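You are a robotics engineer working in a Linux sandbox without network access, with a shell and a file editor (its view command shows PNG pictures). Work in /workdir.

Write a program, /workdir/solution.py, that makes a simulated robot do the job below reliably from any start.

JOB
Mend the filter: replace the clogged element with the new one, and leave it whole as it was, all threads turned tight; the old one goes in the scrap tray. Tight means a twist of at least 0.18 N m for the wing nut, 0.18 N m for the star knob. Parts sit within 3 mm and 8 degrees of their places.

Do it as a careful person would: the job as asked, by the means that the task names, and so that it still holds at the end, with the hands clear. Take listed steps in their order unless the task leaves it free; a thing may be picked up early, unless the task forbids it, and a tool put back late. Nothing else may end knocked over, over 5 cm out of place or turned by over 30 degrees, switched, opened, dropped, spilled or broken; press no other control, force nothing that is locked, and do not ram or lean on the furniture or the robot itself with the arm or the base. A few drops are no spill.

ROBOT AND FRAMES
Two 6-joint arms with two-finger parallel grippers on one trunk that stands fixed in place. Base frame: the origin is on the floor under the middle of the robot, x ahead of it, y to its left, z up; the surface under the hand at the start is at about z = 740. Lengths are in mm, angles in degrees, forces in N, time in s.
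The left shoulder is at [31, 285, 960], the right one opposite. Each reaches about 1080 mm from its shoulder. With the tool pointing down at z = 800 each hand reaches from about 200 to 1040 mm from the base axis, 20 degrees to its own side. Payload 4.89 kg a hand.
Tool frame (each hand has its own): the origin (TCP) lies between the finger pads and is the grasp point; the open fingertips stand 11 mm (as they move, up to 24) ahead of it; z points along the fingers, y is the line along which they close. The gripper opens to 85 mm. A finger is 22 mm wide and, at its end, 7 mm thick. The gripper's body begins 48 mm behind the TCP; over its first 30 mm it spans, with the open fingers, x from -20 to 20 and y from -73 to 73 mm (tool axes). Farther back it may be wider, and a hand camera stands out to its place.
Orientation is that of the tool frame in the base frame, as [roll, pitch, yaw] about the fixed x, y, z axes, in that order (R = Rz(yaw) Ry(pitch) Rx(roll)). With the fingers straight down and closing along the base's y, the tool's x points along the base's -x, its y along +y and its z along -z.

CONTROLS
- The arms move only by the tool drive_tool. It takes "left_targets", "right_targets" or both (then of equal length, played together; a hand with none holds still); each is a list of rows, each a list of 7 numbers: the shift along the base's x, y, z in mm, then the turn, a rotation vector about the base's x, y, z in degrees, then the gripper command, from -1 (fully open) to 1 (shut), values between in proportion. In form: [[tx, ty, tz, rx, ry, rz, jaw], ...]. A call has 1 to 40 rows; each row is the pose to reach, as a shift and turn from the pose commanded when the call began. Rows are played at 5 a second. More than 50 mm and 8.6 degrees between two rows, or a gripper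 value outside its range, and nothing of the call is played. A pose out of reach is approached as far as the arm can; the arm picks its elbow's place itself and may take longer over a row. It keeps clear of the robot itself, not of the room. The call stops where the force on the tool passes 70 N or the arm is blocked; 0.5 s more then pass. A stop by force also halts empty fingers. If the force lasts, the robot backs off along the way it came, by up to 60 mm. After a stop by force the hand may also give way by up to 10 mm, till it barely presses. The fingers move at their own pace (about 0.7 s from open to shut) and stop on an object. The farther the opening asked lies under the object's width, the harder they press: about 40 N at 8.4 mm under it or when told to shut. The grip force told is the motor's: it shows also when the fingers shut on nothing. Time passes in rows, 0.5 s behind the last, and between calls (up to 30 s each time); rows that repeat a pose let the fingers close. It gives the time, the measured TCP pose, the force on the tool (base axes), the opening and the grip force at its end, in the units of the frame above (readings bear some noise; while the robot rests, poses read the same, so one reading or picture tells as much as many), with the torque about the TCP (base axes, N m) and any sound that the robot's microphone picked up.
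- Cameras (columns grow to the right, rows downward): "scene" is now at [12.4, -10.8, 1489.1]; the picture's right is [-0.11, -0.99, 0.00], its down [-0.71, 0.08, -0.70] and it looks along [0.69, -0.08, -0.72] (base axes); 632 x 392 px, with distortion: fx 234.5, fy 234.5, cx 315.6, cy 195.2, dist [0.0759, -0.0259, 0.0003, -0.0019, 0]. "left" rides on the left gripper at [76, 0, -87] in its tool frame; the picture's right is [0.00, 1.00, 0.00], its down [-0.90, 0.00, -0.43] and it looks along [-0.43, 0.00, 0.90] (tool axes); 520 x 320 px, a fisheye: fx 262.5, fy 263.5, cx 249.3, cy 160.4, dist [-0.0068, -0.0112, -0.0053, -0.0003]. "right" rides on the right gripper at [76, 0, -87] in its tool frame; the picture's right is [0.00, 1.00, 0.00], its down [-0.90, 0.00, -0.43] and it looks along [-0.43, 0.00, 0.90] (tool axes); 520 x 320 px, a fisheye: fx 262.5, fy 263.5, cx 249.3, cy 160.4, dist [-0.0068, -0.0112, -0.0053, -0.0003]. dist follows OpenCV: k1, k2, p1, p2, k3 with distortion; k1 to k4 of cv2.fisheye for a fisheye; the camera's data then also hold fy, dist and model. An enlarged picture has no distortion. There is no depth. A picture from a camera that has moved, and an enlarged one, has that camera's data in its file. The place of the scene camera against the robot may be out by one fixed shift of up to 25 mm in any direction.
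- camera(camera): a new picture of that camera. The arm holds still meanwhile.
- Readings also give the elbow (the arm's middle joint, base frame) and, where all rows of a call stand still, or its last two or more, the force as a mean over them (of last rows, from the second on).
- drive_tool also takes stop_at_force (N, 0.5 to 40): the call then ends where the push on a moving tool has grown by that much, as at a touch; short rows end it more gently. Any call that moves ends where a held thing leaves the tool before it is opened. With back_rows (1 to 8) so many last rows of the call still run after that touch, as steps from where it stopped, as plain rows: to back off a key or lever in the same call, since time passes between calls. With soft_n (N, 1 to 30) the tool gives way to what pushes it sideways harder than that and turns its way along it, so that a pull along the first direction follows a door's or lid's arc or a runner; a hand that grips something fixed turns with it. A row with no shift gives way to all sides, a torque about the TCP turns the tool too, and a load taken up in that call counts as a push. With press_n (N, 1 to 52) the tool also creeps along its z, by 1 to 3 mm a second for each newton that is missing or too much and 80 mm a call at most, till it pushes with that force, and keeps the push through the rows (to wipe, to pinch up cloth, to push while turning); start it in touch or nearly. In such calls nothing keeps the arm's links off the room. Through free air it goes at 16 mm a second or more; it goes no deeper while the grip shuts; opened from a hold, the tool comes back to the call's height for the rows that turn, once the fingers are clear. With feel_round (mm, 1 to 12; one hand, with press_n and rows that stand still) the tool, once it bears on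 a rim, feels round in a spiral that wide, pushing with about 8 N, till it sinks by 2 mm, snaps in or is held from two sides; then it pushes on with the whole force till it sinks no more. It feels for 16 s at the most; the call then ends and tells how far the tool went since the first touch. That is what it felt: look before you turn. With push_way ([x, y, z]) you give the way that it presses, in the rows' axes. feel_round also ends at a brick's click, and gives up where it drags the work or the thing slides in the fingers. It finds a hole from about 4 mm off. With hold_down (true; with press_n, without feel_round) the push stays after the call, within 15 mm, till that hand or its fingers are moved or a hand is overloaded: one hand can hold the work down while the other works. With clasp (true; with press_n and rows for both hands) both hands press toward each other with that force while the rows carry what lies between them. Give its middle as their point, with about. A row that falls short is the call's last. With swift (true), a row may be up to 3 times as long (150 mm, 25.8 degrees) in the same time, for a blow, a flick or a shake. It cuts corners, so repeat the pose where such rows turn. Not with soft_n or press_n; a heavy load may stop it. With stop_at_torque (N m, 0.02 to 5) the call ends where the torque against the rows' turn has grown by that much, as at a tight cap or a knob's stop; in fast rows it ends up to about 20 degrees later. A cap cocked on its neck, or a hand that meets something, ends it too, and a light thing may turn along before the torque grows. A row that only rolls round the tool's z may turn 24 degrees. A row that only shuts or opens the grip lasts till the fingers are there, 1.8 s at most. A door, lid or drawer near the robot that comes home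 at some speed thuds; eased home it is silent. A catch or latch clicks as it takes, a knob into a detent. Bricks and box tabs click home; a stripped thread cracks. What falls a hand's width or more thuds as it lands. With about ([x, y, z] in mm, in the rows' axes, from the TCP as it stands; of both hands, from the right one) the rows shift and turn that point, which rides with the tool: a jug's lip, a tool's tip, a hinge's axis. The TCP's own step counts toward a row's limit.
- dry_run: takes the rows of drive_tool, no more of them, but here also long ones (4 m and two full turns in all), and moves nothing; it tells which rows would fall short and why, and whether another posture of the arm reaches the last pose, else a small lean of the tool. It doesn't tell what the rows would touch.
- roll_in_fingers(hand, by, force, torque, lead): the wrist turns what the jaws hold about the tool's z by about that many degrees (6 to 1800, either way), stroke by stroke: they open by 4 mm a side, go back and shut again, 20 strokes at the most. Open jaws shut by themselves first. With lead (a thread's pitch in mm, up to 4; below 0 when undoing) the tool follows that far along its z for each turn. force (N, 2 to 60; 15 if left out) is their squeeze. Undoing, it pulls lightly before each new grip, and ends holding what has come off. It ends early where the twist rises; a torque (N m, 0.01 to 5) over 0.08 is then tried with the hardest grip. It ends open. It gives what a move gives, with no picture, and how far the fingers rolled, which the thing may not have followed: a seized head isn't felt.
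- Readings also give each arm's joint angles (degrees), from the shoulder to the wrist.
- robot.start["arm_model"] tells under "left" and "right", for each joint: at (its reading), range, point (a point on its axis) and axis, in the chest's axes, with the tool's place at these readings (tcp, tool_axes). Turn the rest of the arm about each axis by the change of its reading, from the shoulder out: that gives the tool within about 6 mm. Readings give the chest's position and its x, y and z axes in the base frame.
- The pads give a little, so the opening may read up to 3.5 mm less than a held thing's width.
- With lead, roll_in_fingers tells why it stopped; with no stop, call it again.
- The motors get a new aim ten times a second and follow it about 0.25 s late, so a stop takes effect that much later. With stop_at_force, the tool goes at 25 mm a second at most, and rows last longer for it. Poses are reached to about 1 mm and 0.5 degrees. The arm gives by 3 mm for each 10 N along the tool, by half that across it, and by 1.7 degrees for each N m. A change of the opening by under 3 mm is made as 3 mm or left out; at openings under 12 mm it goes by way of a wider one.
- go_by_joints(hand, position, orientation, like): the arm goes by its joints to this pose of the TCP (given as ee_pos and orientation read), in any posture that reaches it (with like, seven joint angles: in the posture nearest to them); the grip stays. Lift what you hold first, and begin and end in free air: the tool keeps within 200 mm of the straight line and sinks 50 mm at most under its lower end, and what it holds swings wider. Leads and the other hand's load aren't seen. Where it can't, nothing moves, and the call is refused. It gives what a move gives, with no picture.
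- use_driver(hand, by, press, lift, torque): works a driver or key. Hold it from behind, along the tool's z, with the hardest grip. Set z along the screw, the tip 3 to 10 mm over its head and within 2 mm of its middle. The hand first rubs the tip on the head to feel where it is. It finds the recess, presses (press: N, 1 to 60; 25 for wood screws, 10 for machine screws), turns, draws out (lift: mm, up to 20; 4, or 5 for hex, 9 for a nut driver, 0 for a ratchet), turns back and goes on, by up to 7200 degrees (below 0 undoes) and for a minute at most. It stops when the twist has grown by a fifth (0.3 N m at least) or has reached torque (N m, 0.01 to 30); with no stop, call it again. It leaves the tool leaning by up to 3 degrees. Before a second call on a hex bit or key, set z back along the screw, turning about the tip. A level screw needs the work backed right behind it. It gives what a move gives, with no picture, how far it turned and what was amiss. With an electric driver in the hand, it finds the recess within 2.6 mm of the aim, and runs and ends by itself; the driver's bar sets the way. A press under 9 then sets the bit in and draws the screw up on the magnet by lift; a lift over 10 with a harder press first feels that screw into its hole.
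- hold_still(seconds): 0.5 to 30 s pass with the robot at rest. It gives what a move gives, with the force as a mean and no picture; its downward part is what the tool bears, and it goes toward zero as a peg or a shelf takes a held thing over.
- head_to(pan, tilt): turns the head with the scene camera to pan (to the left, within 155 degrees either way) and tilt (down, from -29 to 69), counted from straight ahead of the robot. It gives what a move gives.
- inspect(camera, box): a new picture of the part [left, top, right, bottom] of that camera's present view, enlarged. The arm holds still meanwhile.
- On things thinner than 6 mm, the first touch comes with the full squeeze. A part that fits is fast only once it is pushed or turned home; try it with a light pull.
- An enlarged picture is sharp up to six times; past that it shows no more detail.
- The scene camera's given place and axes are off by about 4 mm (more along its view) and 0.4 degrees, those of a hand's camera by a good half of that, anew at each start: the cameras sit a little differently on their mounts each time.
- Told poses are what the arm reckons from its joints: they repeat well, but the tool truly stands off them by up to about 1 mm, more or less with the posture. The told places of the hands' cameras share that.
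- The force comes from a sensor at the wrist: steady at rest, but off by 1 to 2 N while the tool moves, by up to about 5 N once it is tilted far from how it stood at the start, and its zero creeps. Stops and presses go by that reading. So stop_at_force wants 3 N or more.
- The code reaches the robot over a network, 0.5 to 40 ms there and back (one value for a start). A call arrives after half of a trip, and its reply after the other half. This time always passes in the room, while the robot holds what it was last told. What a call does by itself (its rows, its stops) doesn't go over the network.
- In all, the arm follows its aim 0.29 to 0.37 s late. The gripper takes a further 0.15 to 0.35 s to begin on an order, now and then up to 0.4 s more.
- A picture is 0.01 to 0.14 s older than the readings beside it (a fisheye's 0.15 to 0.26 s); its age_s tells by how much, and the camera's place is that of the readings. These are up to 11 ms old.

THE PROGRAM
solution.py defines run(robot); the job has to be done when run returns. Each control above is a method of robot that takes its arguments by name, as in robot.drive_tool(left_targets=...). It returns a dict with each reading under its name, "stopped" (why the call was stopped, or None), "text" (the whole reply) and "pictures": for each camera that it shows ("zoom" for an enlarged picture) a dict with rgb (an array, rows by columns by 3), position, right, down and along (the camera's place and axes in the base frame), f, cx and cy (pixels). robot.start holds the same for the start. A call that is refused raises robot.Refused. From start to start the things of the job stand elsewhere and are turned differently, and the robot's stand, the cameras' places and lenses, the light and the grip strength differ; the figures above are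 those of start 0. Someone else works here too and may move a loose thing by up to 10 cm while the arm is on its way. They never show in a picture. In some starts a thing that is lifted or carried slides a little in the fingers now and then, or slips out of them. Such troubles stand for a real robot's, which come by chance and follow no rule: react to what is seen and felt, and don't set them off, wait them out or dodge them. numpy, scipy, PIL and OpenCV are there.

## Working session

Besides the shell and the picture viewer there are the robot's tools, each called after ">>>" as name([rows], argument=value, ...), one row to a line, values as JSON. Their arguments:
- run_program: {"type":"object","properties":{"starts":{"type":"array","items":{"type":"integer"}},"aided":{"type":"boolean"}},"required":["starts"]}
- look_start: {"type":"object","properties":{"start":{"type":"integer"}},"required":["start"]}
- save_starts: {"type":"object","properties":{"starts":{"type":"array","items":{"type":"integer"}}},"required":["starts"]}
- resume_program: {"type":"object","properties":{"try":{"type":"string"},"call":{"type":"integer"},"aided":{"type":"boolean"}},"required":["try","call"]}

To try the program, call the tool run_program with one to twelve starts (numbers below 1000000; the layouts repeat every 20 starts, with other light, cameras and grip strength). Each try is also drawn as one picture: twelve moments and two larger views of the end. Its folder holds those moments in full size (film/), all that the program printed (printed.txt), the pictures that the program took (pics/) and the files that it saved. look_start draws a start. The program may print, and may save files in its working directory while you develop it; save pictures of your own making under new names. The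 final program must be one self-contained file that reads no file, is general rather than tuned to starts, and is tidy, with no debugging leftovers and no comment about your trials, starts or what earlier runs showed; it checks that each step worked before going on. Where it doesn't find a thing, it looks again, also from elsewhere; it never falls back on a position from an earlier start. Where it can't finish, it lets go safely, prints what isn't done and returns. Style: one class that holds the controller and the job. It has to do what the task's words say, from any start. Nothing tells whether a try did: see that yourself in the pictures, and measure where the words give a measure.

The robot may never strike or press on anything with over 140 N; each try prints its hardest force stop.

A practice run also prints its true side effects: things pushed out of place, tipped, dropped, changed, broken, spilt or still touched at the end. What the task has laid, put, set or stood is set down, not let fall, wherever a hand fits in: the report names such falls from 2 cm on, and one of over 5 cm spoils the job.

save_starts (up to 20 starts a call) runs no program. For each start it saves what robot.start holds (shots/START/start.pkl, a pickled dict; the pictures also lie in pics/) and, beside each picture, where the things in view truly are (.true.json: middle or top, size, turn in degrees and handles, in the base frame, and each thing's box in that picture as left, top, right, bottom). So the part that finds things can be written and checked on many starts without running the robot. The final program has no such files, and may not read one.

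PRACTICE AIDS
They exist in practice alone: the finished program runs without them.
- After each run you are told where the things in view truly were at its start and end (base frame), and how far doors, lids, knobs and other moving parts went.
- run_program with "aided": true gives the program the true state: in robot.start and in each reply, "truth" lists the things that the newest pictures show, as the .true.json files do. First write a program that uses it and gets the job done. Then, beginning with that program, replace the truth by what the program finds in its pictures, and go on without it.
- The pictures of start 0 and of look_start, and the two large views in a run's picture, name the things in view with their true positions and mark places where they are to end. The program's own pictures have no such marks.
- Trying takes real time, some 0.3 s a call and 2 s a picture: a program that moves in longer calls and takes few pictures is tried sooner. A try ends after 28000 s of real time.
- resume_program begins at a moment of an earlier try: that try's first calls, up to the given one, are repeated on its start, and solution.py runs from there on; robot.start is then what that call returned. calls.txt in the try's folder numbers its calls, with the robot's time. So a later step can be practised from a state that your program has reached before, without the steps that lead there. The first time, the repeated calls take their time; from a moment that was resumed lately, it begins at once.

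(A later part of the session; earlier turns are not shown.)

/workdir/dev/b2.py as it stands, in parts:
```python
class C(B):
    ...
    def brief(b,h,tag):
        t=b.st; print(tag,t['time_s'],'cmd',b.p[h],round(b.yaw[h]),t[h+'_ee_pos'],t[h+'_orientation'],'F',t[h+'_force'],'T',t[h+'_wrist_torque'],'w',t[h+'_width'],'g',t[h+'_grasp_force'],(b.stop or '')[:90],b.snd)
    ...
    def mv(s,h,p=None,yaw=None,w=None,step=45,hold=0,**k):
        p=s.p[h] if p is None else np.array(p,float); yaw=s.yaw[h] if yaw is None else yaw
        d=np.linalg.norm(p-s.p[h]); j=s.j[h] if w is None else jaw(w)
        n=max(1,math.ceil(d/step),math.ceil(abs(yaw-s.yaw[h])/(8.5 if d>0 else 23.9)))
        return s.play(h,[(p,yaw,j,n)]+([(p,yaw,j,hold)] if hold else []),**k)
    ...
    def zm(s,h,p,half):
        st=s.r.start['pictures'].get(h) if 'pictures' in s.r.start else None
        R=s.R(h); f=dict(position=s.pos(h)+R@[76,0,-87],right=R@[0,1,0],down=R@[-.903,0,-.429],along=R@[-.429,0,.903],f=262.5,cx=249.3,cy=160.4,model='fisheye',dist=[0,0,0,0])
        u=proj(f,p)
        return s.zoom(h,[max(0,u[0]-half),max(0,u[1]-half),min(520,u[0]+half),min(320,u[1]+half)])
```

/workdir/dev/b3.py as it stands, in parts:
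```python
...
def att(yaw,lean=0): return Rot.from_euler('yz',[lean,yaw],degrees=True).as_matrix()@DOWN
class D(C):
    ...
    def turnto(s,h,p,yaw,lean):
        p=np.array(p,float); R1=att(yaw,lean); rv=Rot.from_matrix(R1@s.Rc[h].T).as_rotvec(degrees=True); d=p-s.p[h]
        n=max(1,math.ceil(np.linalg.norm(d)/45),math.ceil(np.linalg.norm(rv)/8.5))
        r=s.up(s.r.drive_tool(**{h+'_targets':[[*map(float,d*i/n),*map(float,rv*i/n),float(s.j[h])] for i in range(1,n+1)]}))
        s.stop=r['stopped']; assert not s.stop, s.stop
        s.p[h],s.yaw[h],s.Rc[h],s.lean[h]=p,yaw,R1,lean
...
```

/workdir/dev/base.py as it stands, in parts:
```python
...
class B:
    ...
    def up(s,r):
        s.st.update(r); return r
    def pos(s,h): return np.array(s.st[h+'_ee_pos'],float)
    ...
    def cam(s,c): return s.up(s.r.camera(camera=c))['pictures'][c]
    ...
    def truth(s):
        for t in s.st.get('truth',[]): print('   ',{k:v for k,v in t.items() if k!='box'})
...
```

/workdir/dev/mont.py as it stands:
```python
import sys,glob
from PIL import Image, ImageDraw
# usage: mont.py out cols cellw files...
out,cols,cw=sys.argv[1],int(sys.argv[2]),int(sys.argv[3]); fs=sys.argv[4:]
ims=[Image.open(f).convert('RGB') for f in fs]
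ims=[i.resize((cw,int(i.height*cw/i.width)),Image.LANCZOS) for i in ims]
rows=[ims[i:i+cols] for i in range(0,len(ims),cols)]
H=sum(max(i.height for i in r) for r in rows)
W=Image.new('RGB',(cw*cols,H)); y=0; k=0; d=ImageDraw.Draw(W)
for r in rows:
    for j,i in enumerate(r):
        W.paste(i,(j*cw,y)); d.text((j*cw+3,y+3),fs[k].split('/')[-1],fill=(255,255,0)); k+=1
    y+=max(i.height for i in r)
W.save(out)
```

View /workdir/pics/m.png

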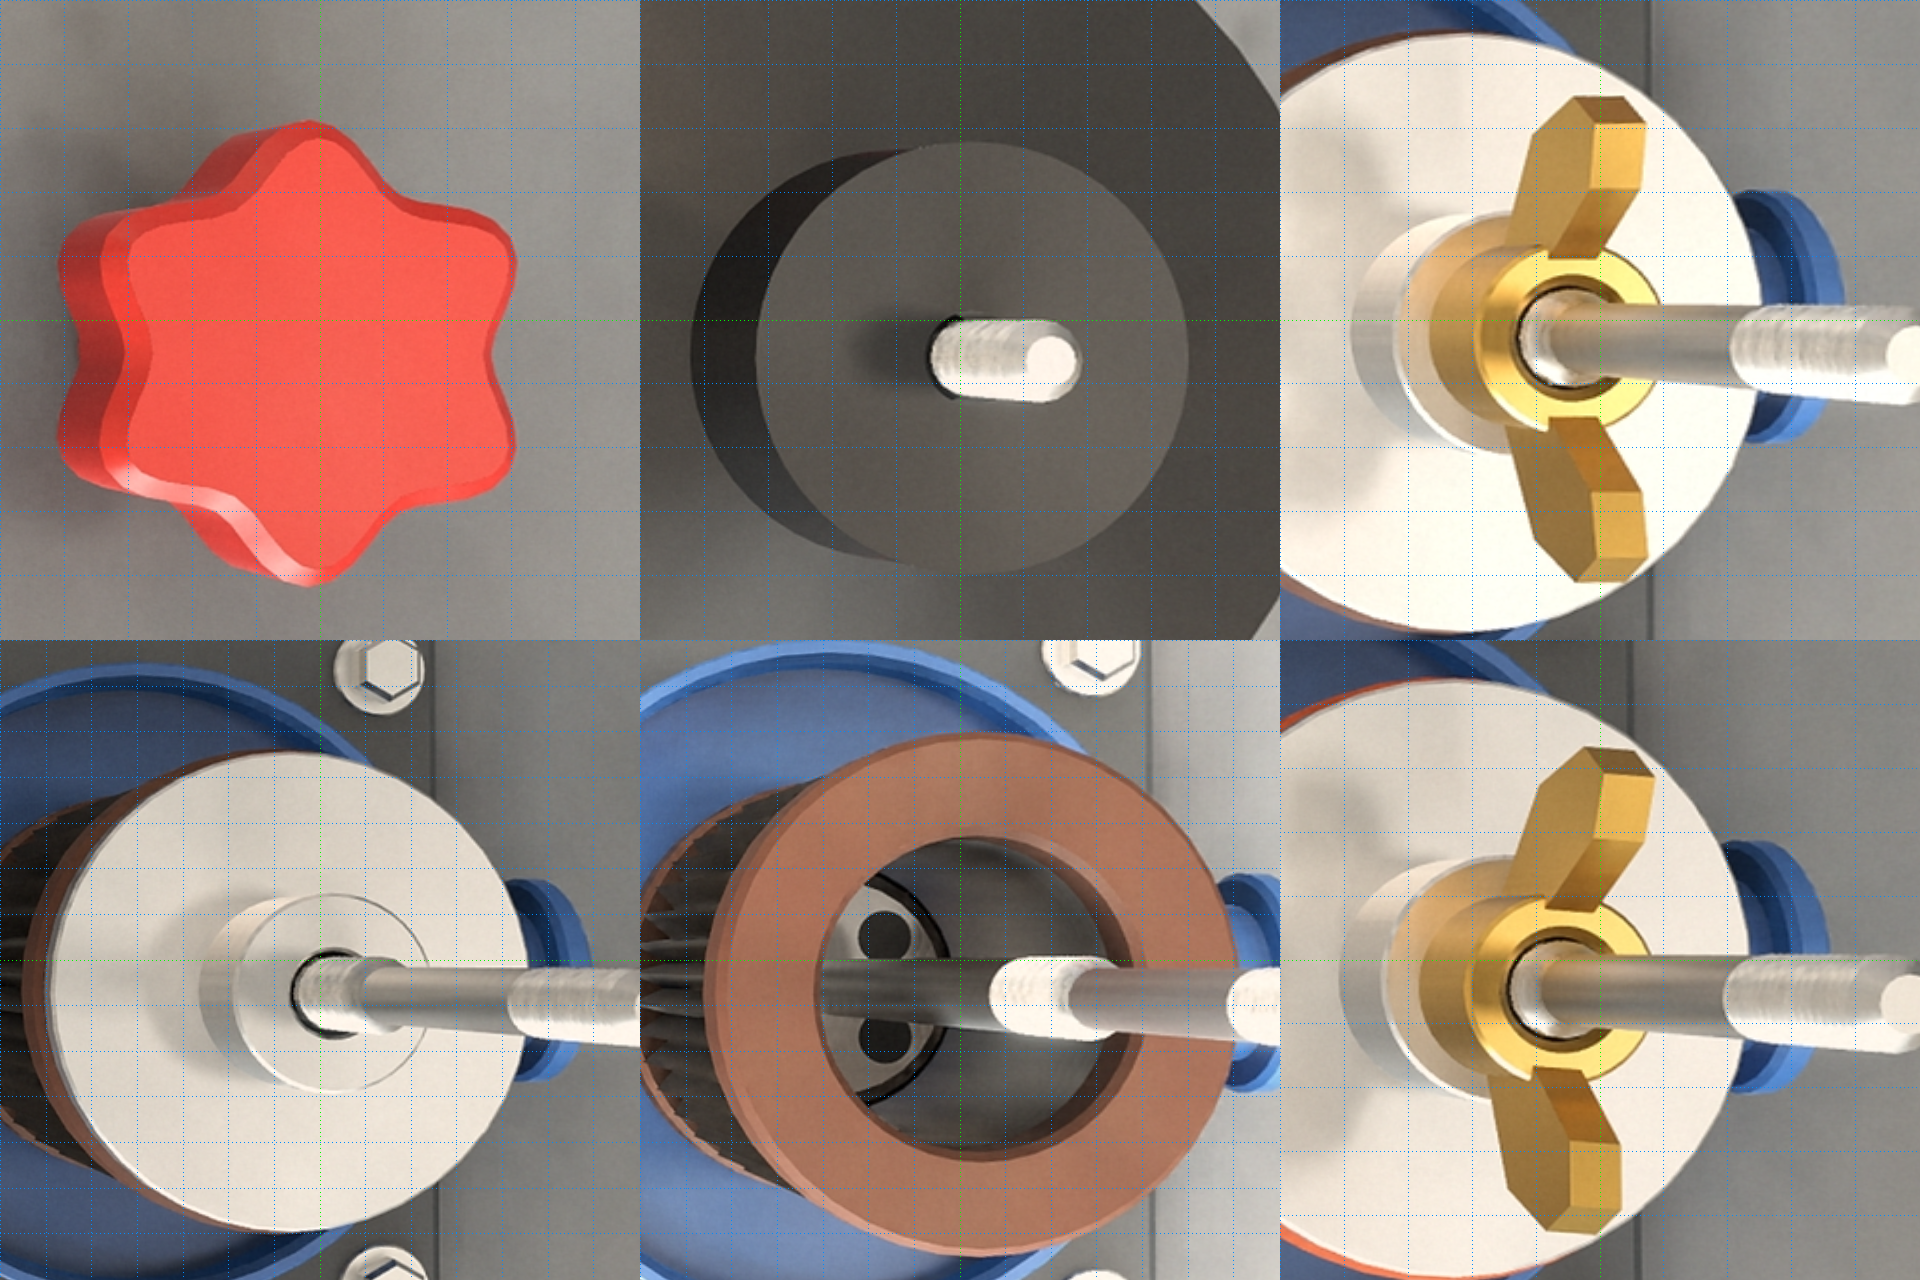

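```bash
cd /workdir && cat > dev/e1.py <<'EOF'
def run(robot):
    b=D(robot); h='right'
    b.cam('scene'); b.truth(); b.brief(h,'now')
    T={t['name']:np.array(t['centre']) for t in b.st['truth']}
    b.mv(h,[*b.p[h][:2],1010],w=85)
    y=b.yaw[h]
    for name,views in (('star knob',[(-120,0,75),(-30,0,75),(60,0,75),(150,0,75),(150,0,160),(-30,0,160),(-30,25,75),(-90,-35,70),(0,-40,70)]),
                       ('wing nut',[(0,0,70),(90,0,70),(0,-40,60),(-70,-40,60)]),
                       ('retaining plate',[(0,0,70),(0,-45,70)]),
                       ('filter hood',[(0,0,80),(0,-30,90),(90,-40,110)]),
                       ('new element',[(90,0,90),(-60,-25,160)])):
        c=T[name]; top=c[2]*2-740
        for yaw,lean,d in views:
            R=att(yaw,lean); p=np.array([c[0],c[1],top])-R[:,2]*d
            b.mv(h,[*b.p[h][:2],990],step=40)
            if abs(yaw-b.yaw[h])>150: b.turnto(h,b.p[h],(yaw+b.yaw[h])/2,0)
            b.turnto(h,[p[0],p[1],990],yaw,lean)
            b.mv(h,p,step=20,hold=3,stop_at_force=10)
            b.brief(h,name); b.zm(h,c,{'filter hood':120,'new element':90,'retaining plate':70}.get(name,55))
    b.mv(h,[*b.p[h][:2],1000])
EOF
cat dev/base.py dev/b2.py dev/b3.py dev/e1.py > solution.py; grep -n "nut\|plate" runs/007_start0/printed.txt | tail -8 | cut -c1-200; sed -n 70,80p runs/007_start0/calls.txt | cut -c1-200; tail -30 runs/007_start0/*.txt | grep -i "true\|end" | cut -c1-300
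```

```text
30:    TRUE wing nut [([620.0, -130.0, 880.0], 65.0, 0)]
31:nut up 194.3 cmd [ 620.   -130.    957.12] 90 [620.0, -130.1, 956.6] [179.8, 0.1, -89.9] F [-0.3, -1.2, 0.1] T [0.18, -0.04, -0.02] w 16.0 g 40.1  []
32:    TRUE wing nut [([620.0, -130.0, 941.0], 65.0, 0)]
34:    TRUE wing nut [([520.0, 60.0, 750.0], -25.0, 0)]
35:plate 210.2 cmd [ 620. -130.  874.] 0 [620.0, -129.8, 873.7] [179.9, 0.2, -179.7] F [0.5, -0.7, 0.7] T [0.11, 0.07, 0.02] w 22.0 g 39.7  []
36:plate up 214.7 cmd [ 620. -130.  969.] 0 [619.5, -130.2, 969.3] [179.9, 0.2, -179.7] F [0.5, -1.3, -0.3] T [0.2, 0.07, -0.02] w 22.0 g 39.9  []
37:    TRUE retaining plate [([619.0, -130.0, 945.0], -90.0, 0)]
39:    TRUE retaining plate [([420.0, 100.0, 750.0], -90.0, 0)]
70 220.4 s drive_tool
71 222.3 s drive_tool
72 223.3 s drive_tool
73 223.3 s inspect
74 224.8 s drive_tool
75 226.8 s drive_tool
76 226.8 s inspecttail: option used in invalid context -- 3
```

```bash
cd /workdir && sed -i "s/    b.mv(h,\[\*b.p\[h\]\[:2\],1010\],w=85)/    T.setdefault('wing nut',np.array([520,60,750.])); T.setdefault('retaining plate',np.array([420,100,750.5])); b.mv(h,[*b.p[h][:2],1010],w=85)/" dev/e1.py && cat dev/base.py dev/b2.py dev/b3.py dev/e1.py > solution.py && grep -n setdefault solution.py
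```

```text
136:    T.setdefault('wing nut',np.array([520,60,750.])); T.setdefault('retaining plate',np.array([420,100,750.5])); b.mv(h,[*b.p[h][:2],1010],w=85)
```

>>> resume_program(try="007_start0", call=75, aided=true)

```text
start 0: the program crashed; ended at 227 s after 1 calls; force stops 0; side effects: none; picture: runs/012_start0/film.png
truly, at the start (base frame, mm): new element middle [643.0, -268.0, 772.0], turned 146.0 degrees; filter hood middle [620.0, -130.0, 843.0], turned -90.0 degrees; star knob middle [620.0, -130.0, 919.0], turned -90.0 degrees; scrap top [700.0, 230.0, 744.0], turned -90.0 degrees
truly, at the end (base frame, mm): new element middle [643.0, -268.0, 772.0], turned 146.0 degrees; retaining plate middle [420.0, 100.0, 750.0], turned -90.0 degrees; filter hood middle [470.0, -250.0, 803.0], turned -90.0 degrees; wing nut middle [520.0, 60.0, 750.0], turned -25.0 degrees; star knob middle [471.0, -30.0, 753.0], turned -1.0 degrees; clogged element middle [620.0, -130.0, 812.0], turned -90.0 degrees; scrap top [700.0, 230.0, 744.0], turned -90.0 degrees; leaflet middle [887.0, -346.0, 873.0], turned -102.0 degrees; scrap tray middle [700.0, 230.0, 755.0], turned -90.0 degrees
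    {'name': 'new element', 'centre': [643.0, -268.0, 772.0], 'size': [58.0, 58.0, 64.0], 'yaw': 146.0, 'tilt': 0, 'foot_top_z': [740.0, 804.0]}
    {'name': 'retaining plate', 'centre': [420.0, 100.0, 750.0], 'size': [56.0, 56.0, 21.0], 'yaw': -90.0, 'tilt': 0, 'foot_top_z': [740.0, 761.0]}
    {'name': 'filter hood', 'centre': [470.0, -250.0, 803.0], 'size': [90.0, 90.0, 126.0], 'yaw': -90.0, 'tilt': 0, 'foot_top_z': [740.0, 866.0], 'handles': [[470.0, -250.0, 858.0]]}
    {'name': 'wing nut', 'centre': [520.0, 60.0, 750.0], 'size': [39.0, 16.0, 20.0], 'yaw': -25.0, 'tilt': 0, 'foot_top_z': [740.0, 760.0]}
    {'name': 'star knob', 'centre': [471.0, -30.0, 753.0], 'size': [36.0, 33.0, 26.0], 'yaw': -1.0, 'tilt': 0, 'foot_top_z': [740.0, 766.0]}
    {'name': 'clogged element', 'centre': [620.0, -130.0, 812.0], 'size': [58.0, 58.0, 64.0], 'yaw': -90.0, 'tilt': 0, 'foot_top_z': [780.0, 844.0]}
    {'name': 'scrap', 'top': [700.0, 230.0, 744.0], 'size': [142.0, 112.0], 'yaw': -90.0}
    {'name': 'leaflet', 'centre': [887.0, -346.0, 873.0], 'size': [420.0, 193.0, 265.0], 'yaw': -102.0, 'tilt': 0, 'foot_top_z': [740.0, 1005.0]}
    {'name': 'scrap tray', 'centre': [700.0, 230.0, 755.0], 'size': [150.0, 120.0, 30.0], 'yaw': -90.0, 'tilt': 0, 'foot_top_z': [740.0, 770.0]}
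now 226.8 cmd [ 620.3 -130.5  960.1] 0 [620.3, -130.5, 960.1] [179.8, 0.0, 179.8] F [0.4, -0.3, -0.1] T [0.05, 0.05, 0.0] w 85.2 g 0.0  []
Traceback (most recent call last):
  File "solution.py", line 135, in run
    T={t['name']:np.array(t['centre']) for t in b.st['truth']}
                          ~^^^^^^^^^^
KeyError: 'centre'
```

```bash
cd /workdir && sed -i "s/for t in b.st\['truth'\]}/for t in b.st['truth'] if 'centre' in t}/" dev/e1.py && cat dev/base.py dev/b2.py dev/b3.py dev/e1.py > solution.py
```

```text
(no output)
```

>>> resume_program(try="007_start0", call=75, aided=true)

```text
start 0: the program ran to its end; ended at 413 s after 84 calls; force stops 0; side effects: none; picture: runs/013_start0/film.png
truly, at the start (base frame, mm): new element middle [643.0, -268.0, 772.0], turned 146.0 degrees; filter hood middle [620.0, -130.0, 843.0], turned -90.0 degrees; star knob middle [620.0, -130.0, 919.0], turned -90.0 degrees; scrap top [700.0, 230.0, 744.0], turned -90.0 degrees
truly, at the end (base frame, mm): new element middle [643.0, -268.0, 772.0], turned 146.0 degrees; retaining plate middle [420.0, 100.0, 750.0], turned -90.0 degrees; filter hood middle [470.0, -250.0, 803.0], turned -90.0 degrees; wing nut middle [520.0, 60.0, 750.0], turned -25.0 degrees; star knob middle [471.0, -30.0, 753.0], turned -1.0 degrees; clogged element middle [620.0, -130.0, 812.0], turned -90.0 degrees; scrap top [700.0, 230.0, 744.0], turned -90.0 degrees; leaflet middle [887.0, -346.0, 873.0], turned -102.0 degrees
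 [0.7, -0.4, 0.3] T [0.07, 0.09, -0.01] w 85.2 g 0.0  []
star knob 280.2 cmd [471. -30. 926.] 150 [471.1, -29.3, 926.1] [-179.9, 0.0, -29.9] F [0.8, -0.7, 0.2] T [0.1, 0.09, 0.0] w 85.2 g 0.0  []
star knob 290.8 cmd [471. -30. 926.] -30 [471.0, -29.5, 925.9] [-179.6, 0.0, 150.2] F [0.5, -0.6, 0.0] T [0.07, 0.05, -0.01] w 85.2 g 0.1  []
star knob 300.6 cmd [498.45 -45.85 833.97] -30 [498.0, -45.2, 834.0] [180.0, -24.9, 150.1] F [1.1, -1.0, 0.4] T [0.13, 0.12, -0.06] w 85.2 g 0.1  []
star knob 305.3 cmd [471.    10.15 823.34] -90 [477.5, -4.0, 986.6] [-173.2, 19.8, 107.4] F [-0.7, -0.1, 0.9] T [0.04, -0.11, 0.06] w 85.2 g 0.1  []
star knob 317.9 cmd [426.   -30.   819.62] 0 [432.5, -44.2, 982.8] [-171.6, 24.9, -162.1] F [-0.1, 0.3, 0.3] T [-0.05, -0.01, 0.03] w 85.2 g 0.1  []
wing nut 322.6 cmd [ 520.    60.  1146.7] 18 [523.5, 45.2, 1146.7] [174.5, -10.1, -160.6] F [0.1, -0.4, 0.9] T [0.06, -0.01, -0.05] w 85.2 g 0.0 stopped in row 1 (right hand): the force on the tool changed by as much as was asked (hand []
wing nut 326.8 cmd [520.  60. 830.] 90 [523.2, 44.5, 990.4] [174.8, -10.7, -119.2] F [0.9, -0.8, 0.0] T [0.12, 0.1, -0.05] w 85.2 g 0.0  []
wing nut 339.9 cmd [481.43  60.   805.96] 0 [484.0, 44.5, 966.4] [154.8, 24.0, 148.2] F [0.8, -0.3, 0.2] T [0.01, 0.11, 0.11] w 85.2 g 0.1  []
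wing nut 352.3 cmd [506.81  96.24 805.96] -70 [503.0, 70.6, 966.7] [154.9, 24.1, 97.3] F [0.1, -0.1, 0.9] T [0.0, 0.06, 0.08] w 85.2 g 0.1  []
retaining plate 364.3 cmd [420. 100. 830.] 0 [416.4, 74.7, 990.3] [163.5, -15.0, 167.8] F [1.3, -0.6, 0.4] T [0.06, 0.17, 0.01] w 85.2 g 0.0  []
retaining plate 376.1 cmd [370.5 100.  809.5] 0 [366.4, 74.3, 969.7] [153.8, 29.1, 166.7] F [0.2, 0.0, -0.2] T [-0.02, 0.02, 0.07] w 85.2 g 0.1  []
filter hood 383.3 cmd [ 470. -250.  946.] 0 [465.6, -275.7, 1106.3] [163.3, -15.0, 168.1] F [1.8, -1.4, 0.4] T [0.16, 0.23, 0.01] w 85.2 g 0.0  []
filter hood 388.9 cmd [ 425.   -250.    943.94] 0 [421.2, -275.4, 1104.4] [157.2, 14.4, 168.0] F [1.0, -0.3, 0.5] T [0.0, 0.14, 0.08] w 85.2 g 0.1  []
filter hood 395.6 cmd [ 470.   -320.71  950.26] 90 [466.1, -346.1, 1110.9] [155.1, 24.0, -102.8] F [1.4, -1.0, 0.7] T [0.08, 0.13, 0.0] w 85.2 g 0.1  []
new element 403.4 cmd [ 643. -268.  894.] 90 [639.1, -293.5, 1054.3] [163.3, -14.9, -102.1] F [0.4, -0.8, 1.0] T [0.15, -0.03, -0.07] w 85.2 g 0.0  []
new element 411.8 cmd [ 609.19 -209.44  949.01] -60 [605.1, -235.2, 1109.8] [158.2, 9.4, 108.4] F [0.0, 0.2, -0.1] T [-0.04, -0.02, 0.05] w 85.2 g 0.0  []
```

```bash
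cd /workdir && sed -n 10,24p runs/013_start0/printed.txt | cut -c1-420; sed -n 98,116p runs/013_start0/calls.txt | cut -c1-250; ls runs/013_start0
```

```text
now 226.8 cmd [ 620.3 -130.5  960.1] 0 [620.3, -130.5, 960.1] [179.8, 0.0, 179.8] F [0.4, -0.3, -0.1] T [0.05, 0.05, 0.0] w 85.2 g 0.0  []
star knob 239.6 cmd [471. -30. 841.] -120 [470.9, -29.2, 841.0] [180.0, 0.1, 60.3] F [0.8, -0.9, 0.5] T [0.13, 0.1, 0.0] w 85.2 g 0.2  []
star knob 251.1 cmd [471. -30. 841.] -30 [470.3, -29.2, 840.7] [179.9, 0.1, 150.0] F [0.6, -0.6, 0.1] T [0.09, 0.07, -0.01] w 85.2 g 0.0  []
star knob 262.6 cmd [471. -30. 841.] 60 [470.2, -29.1, 841.4] [-179.8, -0.1, -120.0] F [0.3, -1.0, 0.4] T [0.14, 0.03, 0.0] w 85.2 g 0.0  []
star knob 274.1 cmd [471. -30. 841.] 150 [470.3, -29.0, 840.7] [-179.9, 0.0, -29.9] F [0.7, -0.4, 0.3] T [0.07, 0.09, -0.01] w 85.2 g 0.0  []
star knob 280.2 cmd [471. -30. 926.] 150 [471.1, -29.3, 926.1] [-179.9, 0.0, -29.9] F [0.8, -0.7, 0.2] T [0.1, 0.09, 0.0] w 85.2 g 0.0  []
star knob 290.8 cmd [471. -30. 926.] -30 [471.0, -29.5, 925.9] [-179.6, 0.0, 150.2] F [0.5, -0.6, 0.0] T [0.07, 0.05, -0.01] w 85.2 g 0.1  []
star knob 300.6 cmd [498.45 -45.85 833.97] -30 [498.0, -45.2, 834.0] [180.0, -24.9, 150.1] F [1.1, -1.0, 0.4] T [0.13, 0.12, -0.06] w 85.2 g 0.1  []
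star knob 305.3 cmd [471.    10.15 823.34] -90 [477.5, -4.0, 986.6] [-173.2, 19.8, 107.4] F [-0.7, -0.1, 0.9] T [0.04, -0.11, 0.06] w 85.2 g 0.1  []
star knob 317.9 cmd [426.   -30.   819.62] 0 [432.5, -44.2, 982.8] [-171.6, 24.9, -162.1] F [-0.1, 0.3, 0.3] T [-0.05, -0.01, 0.03] w 85.2 g 0.1  []
wing nut 322.6 cmd [ 520.    60.  1146.7] 18 [523.5, 45.2, 1146.7] [174.5, -10.1, -160.6] F [0.1, -0.4, 0.9] T [0.06, -0.01, -0.05] w 85.2 g 0.0 stopped in row 1 (right hand): the force on the tool changed by as much as was asked (hand []
wing nut 326.8 cmd [520.  60. 830.] 90 [523.2, 44.5, 990.4] [174.8, -10.7, -119.2] F [0.9, -0.8, 0.0] T [0.12, 0.1, -0.05] w 85.2 g 0.0  []
wing nut 339.9 cmd [481.43  60.   805.96] 0 [484.0, 44.5, 966.4] [154.8, 24.0, 148.2] F [0.8, -0.3, 0.2] T [0.01, 0.11, 0.11] w 85.2 g 0.1  []
wing nut 352.3 cmd [506.81  96.24 805.96] -70 [503.0, 70.6, 966.7] [154.9, 24.1, 97.3] F [0.1, -0.1, 0.9] T [0.0, 0.06, 0.08] w 85.2 g 0.1  []
retaining plate 364.3 cmd [420. 100. 830.] 0 [416.4, 74.7, 990.3] [163.5, -15.0, 167.8] F [1.3, -0.6, 0.4] T [0.06, 0.17, 0.01] w 85.2 g 0.0  []
98 281.3 s drive_tool
99 284.1 s drive_tool
100 287.0 s drive_tool
101 290.8 s drive_tool
102 290.8 s inspect
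103 291.9 s drive_tool
104 293.1 s drive_tool
105 300.6 s drive_tool
106 300.6 s inspect
107 302.1 s drive_tool
108 304.5 s drive_tool
109 305.3 s drive_tool
110 305.3 s inspect
111 307.0 s drive_tool
112 309.8 s drive_tool
113 317.9 s drive_tool
114 317.9 s inspect
115 319.6 s drive_tool
116 321.2 s drive_tool
calls.txt
film
film.png
pics
printed.txt
solution.py
```

View /workdir/runs/013_start0/film.png

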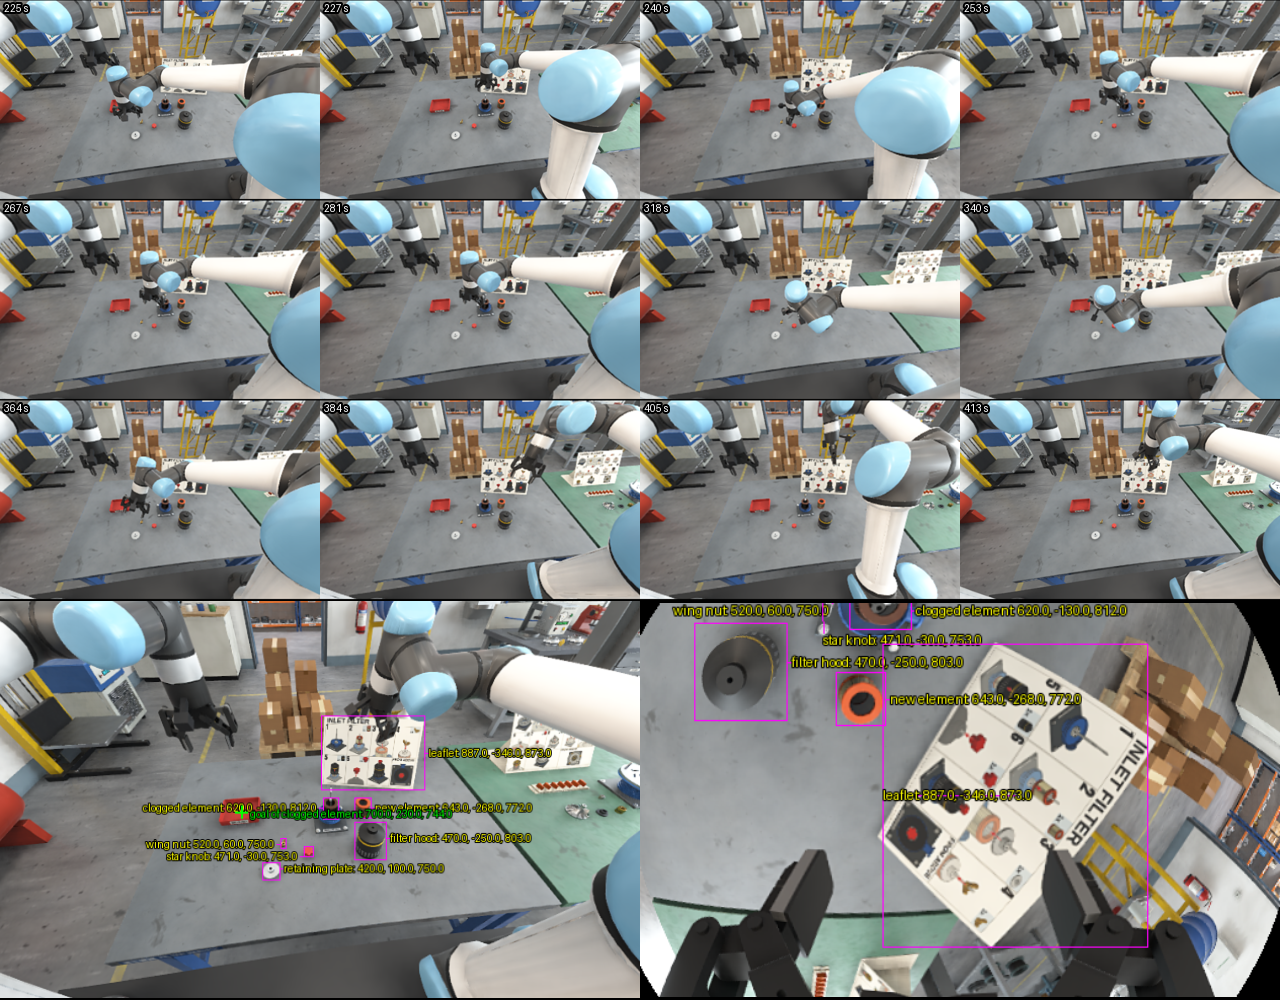

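```bash
cd /workdir && cat > dev/e1.py <<'EOF'
def run(robot):
    b=D(robot); h='right'
    T={'wing nut':np.array([520,60,750.]),'retaining plate':np.array([420,100,750.5]),'star knob':np.array([471,-30,753.]),'filter hood':np.array([470,-250,803.]),'new element':np.array([643,-268,772.])}
    b.mv(h,[*b.p[h][:2],990],w=85)
    b.turnto(h,[498.45,-45.85,990],-30,25)
    p=np.array([471,10.15,990]); rv=Rot.from_matrix(att(-90,-35)@b.Rc[h].T).as_rotvec(degrees=True); d=p-b.p[h]
    rows=[[*map(float,d*i/10),*map(float,rv*i/10),-1.] for i in range(1,11)]
    print(robot.dry_run(right_targets=rows))
    b.turnto(h,p,-90,-35); print(b.st['text'])
    r=b.up(robot.hold_still(seconds=0.5)); print(r['text'])
    r=b.mv('left',[480,450,1190]); print(r['text'])
    r=b.up(robot.hold_still(seconds=0.5)); print(r['text'])
    b.p[h]=b.pos(h); b.Rc[h]=b.R(h)
    b.turnto(h,p,-90,-35); print(b.st['text'])
    if np.linalg.norm(b.pos(h)-p)>3: b.p[h]=b.pos(h); b.Rc[h]=b.R(h)
    for name,views in (('star knob',[(0,-40,70)]),
                       ('wing nut',[(0,0,70),(90,0,70),(0,-40,60),(60,-40,60)]),
                       ('retaining plate',[(0,0,70),(30,-45,70)]),
                       ('filter hood',[(0,0,80),(0,-30,90),(90,-40,110)]),
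                       ('new element',[(90,0,90),(30,-25,160)])):
        c=T[name]; top=c[2]*2-740
        for yaw,lean,d in views:
            R=att(yaw,lean); p=np.array([c[0],c[1],top])-R[:,2]*d
            b.mv(h,[*b.p[h][:2],990],step=40)
            b.turnto(h,[p[0],p[1],990],yaw,lean)
            if np.linalg.norm(b.pos(h)-b.p[h])>3:
                print(b.st['text']); b.p[h]=b.pos(h); b.Rc[h]=b.R(h); b.turnto(h,b.p[h],yaw,0); continue
            b.mv(h,p,step=20,hold=3)
            b.brief(h,name); b.zm(h,c,{'filter hood':120,'new element':90,'retaining plate':70}.get(name,55))
    b.mv(h,[*b.p[h][:2],1000])
EOF
cat dev/base.py dev/b2.py dev/b3.py dev/e1.py > solution.py
```

```text
(no output)
```

>>> resume_program(try="007_start0", call=75, aided=true)

```text
start 0: the program ran to its end; ended at 314 s after 57 calls; force stops 0; side effects: none; picture: runs/014_start0/film.png
truly, at the start (base frame, mm): new element middle [643.0, -268.0, 772.0], turned 146.0 degrees; filter hood middle [620.0, -130.0, 843.0], turned -90.0 degrees; star knob middle [620.0, -130.0, 919.0], turned -90.0 degrees; scrap top [700.0, 230.0, 744.0], turned -90.0 degrees
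truly, at the end (base frame, mm): new element middle [643.0, -268.0, 772.0], turned 146.0 degrees; retaining plate middle [420.0, 100.0, 750.0], turned -90.0 degrees; filter hood middle [470.0, -250.0, 803.0], turned -90.0 degrees; wing nut middle [520.0, 60.0, 750.0], turned -25.0 degrees; star knob middle [471.0, -30.0, 753.0], turned -1.0 degrees; clogged element middle [620.0, -130.0, 812.0], turned -90.0 degrees; scrap top [700.0, 230.0, 744.0], turned -90.0 degrees; leaflet middle [887.0, -346.0, 873.0], turned -102.0 degrees
79.7, 450.0, 1189.5]
left_orientation: [-180.0, 0.0, -180.0]
left_force: [-0.1, 0.2, 0.0]
left_wrist_torque: [-0.03, -0.01, 0.0]
left_width: 85.2
left_grasp_force: 0.2
left_joint angles: [-22.7, -12.1, 0.0, 93.9, 81.8, 90.0, -22.7]
left_elbow: [-19.1, 378.9, 1375.9]
right_ee_pos: [471.0, 10.3, 990.4]
right_orientation: [179.6, 35.0, 89.7]
right_force: [-0.8, -0.7, 1.4]
right_wrist_torque: [0.16, -0.11, 0.09]
right_width: 85.2
right_grasp_force: 0.0
right_joint angles: [43.2, 30.8, 0.0, 73.0, 78.4, 114.9, 139.1]
right_elbow: [213.9, -265.8, 1324.9]
right joints allow a turn about the tool's z of: [30.0, -310.0]
chest position: [-0.1, 0.1, 959.8]
chest axes: [[1.0, 0.0, 0.0001], [0.0, 1.0, 0.0], [-0.0001, 0.0, 1.0]]
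head pan, tilt: [-6.3, 45.8]
star knob 243.6 cmd [426.   -30.   819.62] 0 [426.0, -29.9, 819.3] [179.7, 40.2, 179.7] F [-0.6, 0.3, 0.9] T [-0.06, 0.02, 0.07] w 85.2 g 0.0  []
wing nut 249.8 cmd [520.  60. 830.] 0 [520.0, 60.2, 829.9] [-179.9, 0.1, 179.6] F [0.3, -0.7, 0.6] T [0.1, 0.03, 0.0] w 85.2 g 0.0  []
wing nut 257.0 cmd [520.  60. 830.] 90 [520.5, 59.5, 829.8] [179.9, 0.2, -90.2] F [0.3, -0.9, 0.9] T [0.12, 0.03, 0.0] w 85.2 g 0.2  []
wing nut 264.7 cmd [481.43  60.   805.96] 0 [481.5, 59.7, 806.0] [179.8, 40.1, -180.0] F [-0.2, -0.2, 1.3] T [-0.02, 0.09, 0.1] w 85.2 g 0.1  []
wing nut 271.9 cmd [500.72  26.6  805.96] 60 [501.0, 26.8, 805.5] [179.7, 40.3, -120.3] F [0.1, -1.2, 0.4] T [0.07, 0.04, 0.11] w 85.2 g 0.1  []
retaining plate 279.0 cmd [420. 100. 831.] 0 [419.9, 99.7, 830.6] [179.9, 0.4, 180.0] F [0.5, -0.7, 0.8] T [0.1, 0.07, 0.01] w 85.2 g 0.0  []
retaining plate 285.6 cmd [377.13  75.25 810.5 ] 30 [377.0, 75.0, 810.2] [179.6, 44.9, -150.3] F [0.2, -0.9, 0.3] T [0.04, 0.04, 0.16] w 85.2 g 0.1  []
filter hood 291.3 cmd [ 470. -250.  946.] 0 [470.2, -250.2, 945.7] [179.8, 0.1, 179.7] F [0.8, -0.3, 0.4] T [0.04, 0.11, 0.0] w 85.2 g 0.0  []
filter hood 295.7 cmd [ 425.   -250.    943.94] 0 [425.2, -249.9, 943.9] [179.6, 30.2, 179.7] F [-0.1, -0.3, 0.2] T [0.0, -0.01, 0.1] w 85.2 g 0.1  []
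filter hood 301.3 cmd [ 470.   -320.71  950.26] 90 [469.5, -320.8, 950.2] [179.5, 40.2, -90.5] F [1.4, -1.6, 1.1] T [0.08, 0.17, 0.11] w 85.2 g 0.1  []
new element 307.7 cmd [ 643. -268.  894.] 90 [643.5, -268.2, 893.5] [179.8, 0.1, -90.2] F [-0.1, -0.7, 0.6] T [0.1, -0.04, -0.01] w 85.2 g 0.0  []
new element 313.1 cmd [ 584.44 -301.81  949.01] 30 [584.2, -301.8, 949.1] [179.5, 25.1, -150.0] F [1.1, -0.5, 0.4] T [0.03, 0.14, 0.11] w 85.2 g 0.0  []
```

```bash
cd /workdir && grep -v "^left_[ofwgj]\|^chest\|^head\|_width\|_grasp\|_wrist" runs/014_start0/printed.txt | cut -c1-700
```

```text
{'stopped': None, 'text': 'right hand would fall short: row 8, 9, 10 (row 8: the arm would meet the other arm; short by 4.0 mm and 5.0 degrees; another posture of the arm reaches the last pose)', 'right hand would fall short': 'row 8, 9, 10 (row 8: the arm would meet the other arm; short by 4.0 mm and 5.0 degrees; another posture of the arm reaches the last pose)', 'truth': [{'name': 'new element', 'centre': [643.0, -268.0, 772.0], 'size': [58.0, 58.0, 64.0], 'yaw': 146.0, 'tilt': 0, 'foot_top_z': [740.0, 804.0]}, {'name': 'retaining plate', 'centre': [420.0, 100.0, 750.0], 'size': [56.0, 56.0, 21.0], 'yaw': -90.0, 'tilt': 0, 'foot_top_z': [740.0, 761.0]}, {'name': 'filter hood', 'centre': [
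time_s: 231.6
left_ee_pos: [530.8, 180.0, 1178.5]
left_elbow: [79.1, 409.1, 1383.8]
right_ee_pos: [477.6, -3.6, 990.2]
right_orientation: [-173.0, 19.8, 107.5]
right_force: [-0.3, -1.1, 1.1]
right_joint angles: [38.3, 23.4, 0.0, 82.8, 92.2, 105.8, 113.9]
right_elbow: [187.9, -310.0, 1350.0]
right hand out of reach, approached as far as the arm can: row 8 (row 8: the arm would meet the other arm; short by 4.0 mm and 5.0 degrees)
right joints allow a turn about the tool's z of: [60.0, -290.0]
time_s: 232.6
left_ee_pos: [530.9, 179.9, 1178.4]
left_mean force: [0.2, 0.14, -0.01]
left_elbow: [79.1, 409.1, 1383.8]
right_ee_pos: [477.7, -3.6, 990.1]
right_orientation: [-173.0, 19.8, 107.4]
right_force: [-0.2, -1.2, 0.8]
right_mean force: [-0.34, -1.18, 0.99]
right_joint angles: [38.2, 23.5, 0.0, 82.8, 92.2, 105.8, 114.0]
right_elbow: [189.1, -310.1, 1349.8]
time_s: 234.6
left_ee_pos: [479.4, 450.1, 1189.7]
left_elbow: [-19.9, 379.0, 1375.1]
right_ee_pos: [477.6, -3.7, 990.2]
right_orientation: [-173.0, 19.8, 107.4]
right_force: [-0.3, -1.0, 1.1]
right_joint angles: [38.2, 23.4, 0.0, 82.8, 92.2, 105.7, 114.0]
right_elbow: [187.9, -310.1, 1350.1]
left joints allow a turn about the tool's z of: [150.0, -190.0]
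time_s: 235.7
left_ee_pos: [479.9, 449.9, 1189.5]
left_mean force: [0.05, -0.03, -0.15]
left_elbow: [-19.1, 378.9, 1375.9]
right_ee_pos: [477.7, -3.6, 990.1]
right_orientation: [-173.0, 19.8, 107.4]
right_force: [-0.2, -1.0, 0.9]
right_mean force: [-0.35, -0.78, 0.91]
right_joint angles: [38.2, 23.4, 0.0, 82.8, 92.2, 105.8, 114.0]
right_elbow: [187.9, -310.1, 1350.1]
time_s: 236.9
left_ee_pos: [479.7, 450.0, 1189.5]
left_elbow: [-19.1, 378.9, 1375.9]
right_ee_pos: [471.0, 10.3, 990.4]
right_orientation: [179.6, 35.0, 89.7]
right_force: [-0.8, -0.7, 1.4]
right_joint angles: [43.2, 30.8, 0.0, 73.0, 78.4, 114.9, 139.1]
right_elbow: [213.9, -265.8, 1324.9]
right joints allow a turn about the tool's z of: [30.0, -310.0]
star knob 243.6 cmd [426.   -30.   819.62] 0 [426.0, -29.9, 819.3] [179.7, 40.2, 179.7] F [-0.6, 0.3, 0.9] T [-0.06, 0.02, 0.07] w 85.2 g 0.0  []
wing nut 249.8 cmd [520.  60. 830.] 0 [520.0, 60.2, 829.9] [-179.9, 0.1, 179.6] F [0.3, -0.7, 0.6] T [0.1, 0.03, 0.0] w 85.2 g 0.0  []
wing nut 257.0 cmd [520.  60. 830.] 90 [520.5, 59.5, 829.8] [179.9, 0.2, -90.2] F [0.3, -0.9, 0.9] T [0.12, 0.03, 0.0] w 85.2 g 0.2  []
wing nut 264.7 cmd [481.43  60.   805.96] 0 [481.5, 59.7, 806.0] [179.8, 40.1, -180.0] F [-0.2, -0.2, 1.3] T [-0.02, 0.09, 0.1] w 85.2 g 0.1  []
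wing nut 271.9 cmd [500.72  26.6  805.96] 60 [501.0, 26.8, 805.5] [179.7, 40.3, -120.3] F [0.1, -1.2, 0.4] T [0.07, 0.04, 0.11] w 85.2 g 0.1  []
retaining plate 279.0 cmd [420. 100. 831.] 0 [419.9, 99.7, 830.6] [179.9, 0.4, 180.0] F [0.5, -0.7, 0.8] T [0.1, 0.07, 0.01] w 85.2 g 0.0  []
retaining plate 285.6 cmd [377.13  75.25 810.5 ] 30 [377.0, 75.0, 810.2] [179.6, 44.9, -150.3] F [0.2, -0.9, 0.3] T [0.04, 0.04, 0.16] w 85.2 g 0.1  []
filter hood 291.3 cmd [ 470. -250.  946.] 0 [470.2, -250.2, 945.7] [179.8, 0.1, 179.7] F [0.8, -0.3, 0.4] T [0.04, 0.11, 0.0] w 85.2 g 0.0  []
filter hood 295.7 cmd [ 425.   -250.    943.94] 0 [425.2, -249.9, 943.9] [179.6, 30.2, 179.7] F [-0.1, -0.3, 0.2] T [0.0, -0.01, 0.1] w 85.2 g 0.1  []
filter hood 301.3 cmd [ 470.   -320.71  950.26] 90 [469.5, -320.8, 950.2] [179.5, 40.2, -90.5] F [1.4, -1.6, 1.1] T [0.08, 0.17, 0.11] w 85.2 g 0.1  []
new element 307.7 cmd [ 643. -268.  894.] 90 [643.5, -268.2, 893.5] [179.8, 0.1, -90.2] F [-0.1, -0.7, 0.6] T [0.1, -0.04, -0.01] w 85.2 g 0.0  []
new element 313.1 cmd [ 584.44 -301.81  949.01] 30 [584.2, -301.8, 949.1] [179.5, 25.1, -150.0] F [1.1, -0.5, 0.4] T [0.03, 0.14, 0.11] w 85.2 g 0.0  []
```

```bash
cd /workdir && ls runs/013_start0/pics/*zoom.png runs/014_start0/pics/*zoom.png | tr '\n' ' '; python3 dev/mont.py pics/m.png 4 460 runs/014_start0/pics/*_zoom.png
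```

```text
runs/013_start0/pics/107_zoom.png runs/013_start0/pics/111_zoom.png runs/013_start0/pics/116_zoom.png runs/013_start0/pics/121_zoom.png runs/013_start0/pics/125_zoom.png runs/013_start0/pics/131_zoom.png runs/013_start0/pics/136_zoom.png runs/013_start0/pics/140_zoom.png runs/013_start0/pics/145_zoom.png runs/013_start0/pics/149_zoom.png runs/013_start0/pics/153_zoom.png runs/013_start0/pics/158_zoom.png runs/013_start0/pics/162_zoom.png runs/013_start0/pics/167_zoom.png runs/013_start0/pics/171_zoom.png runs/013_start0/pics/175_zoom.png runs/013_start0/pics/180_zoom.png runs/013_start0/pics/184_zoom.png runs/013_start0/pics/188_zoom.png runs/013_start0/pics/193_zoom.png runs/014_start0/pics/113_zoom.png runs/014_start0/pics/118_zoom.png runs/014_start0/pics/122_zoom.png runs/014_start0/pics/127_zoom.png runs/014_start0/pics/131_zoom.png runs/014_start0/pics/136_zoom.png runs/014_start0/pics/140_zoom.png runs/014_start0/pics/144_zoom.png runs/014_start0/pics/149_zoom.png runs/014_start0/pics/153_zoom.png runs/014_start0/pics/157_zoom.png runs/014_start0/pics/162_zoom.png 
```

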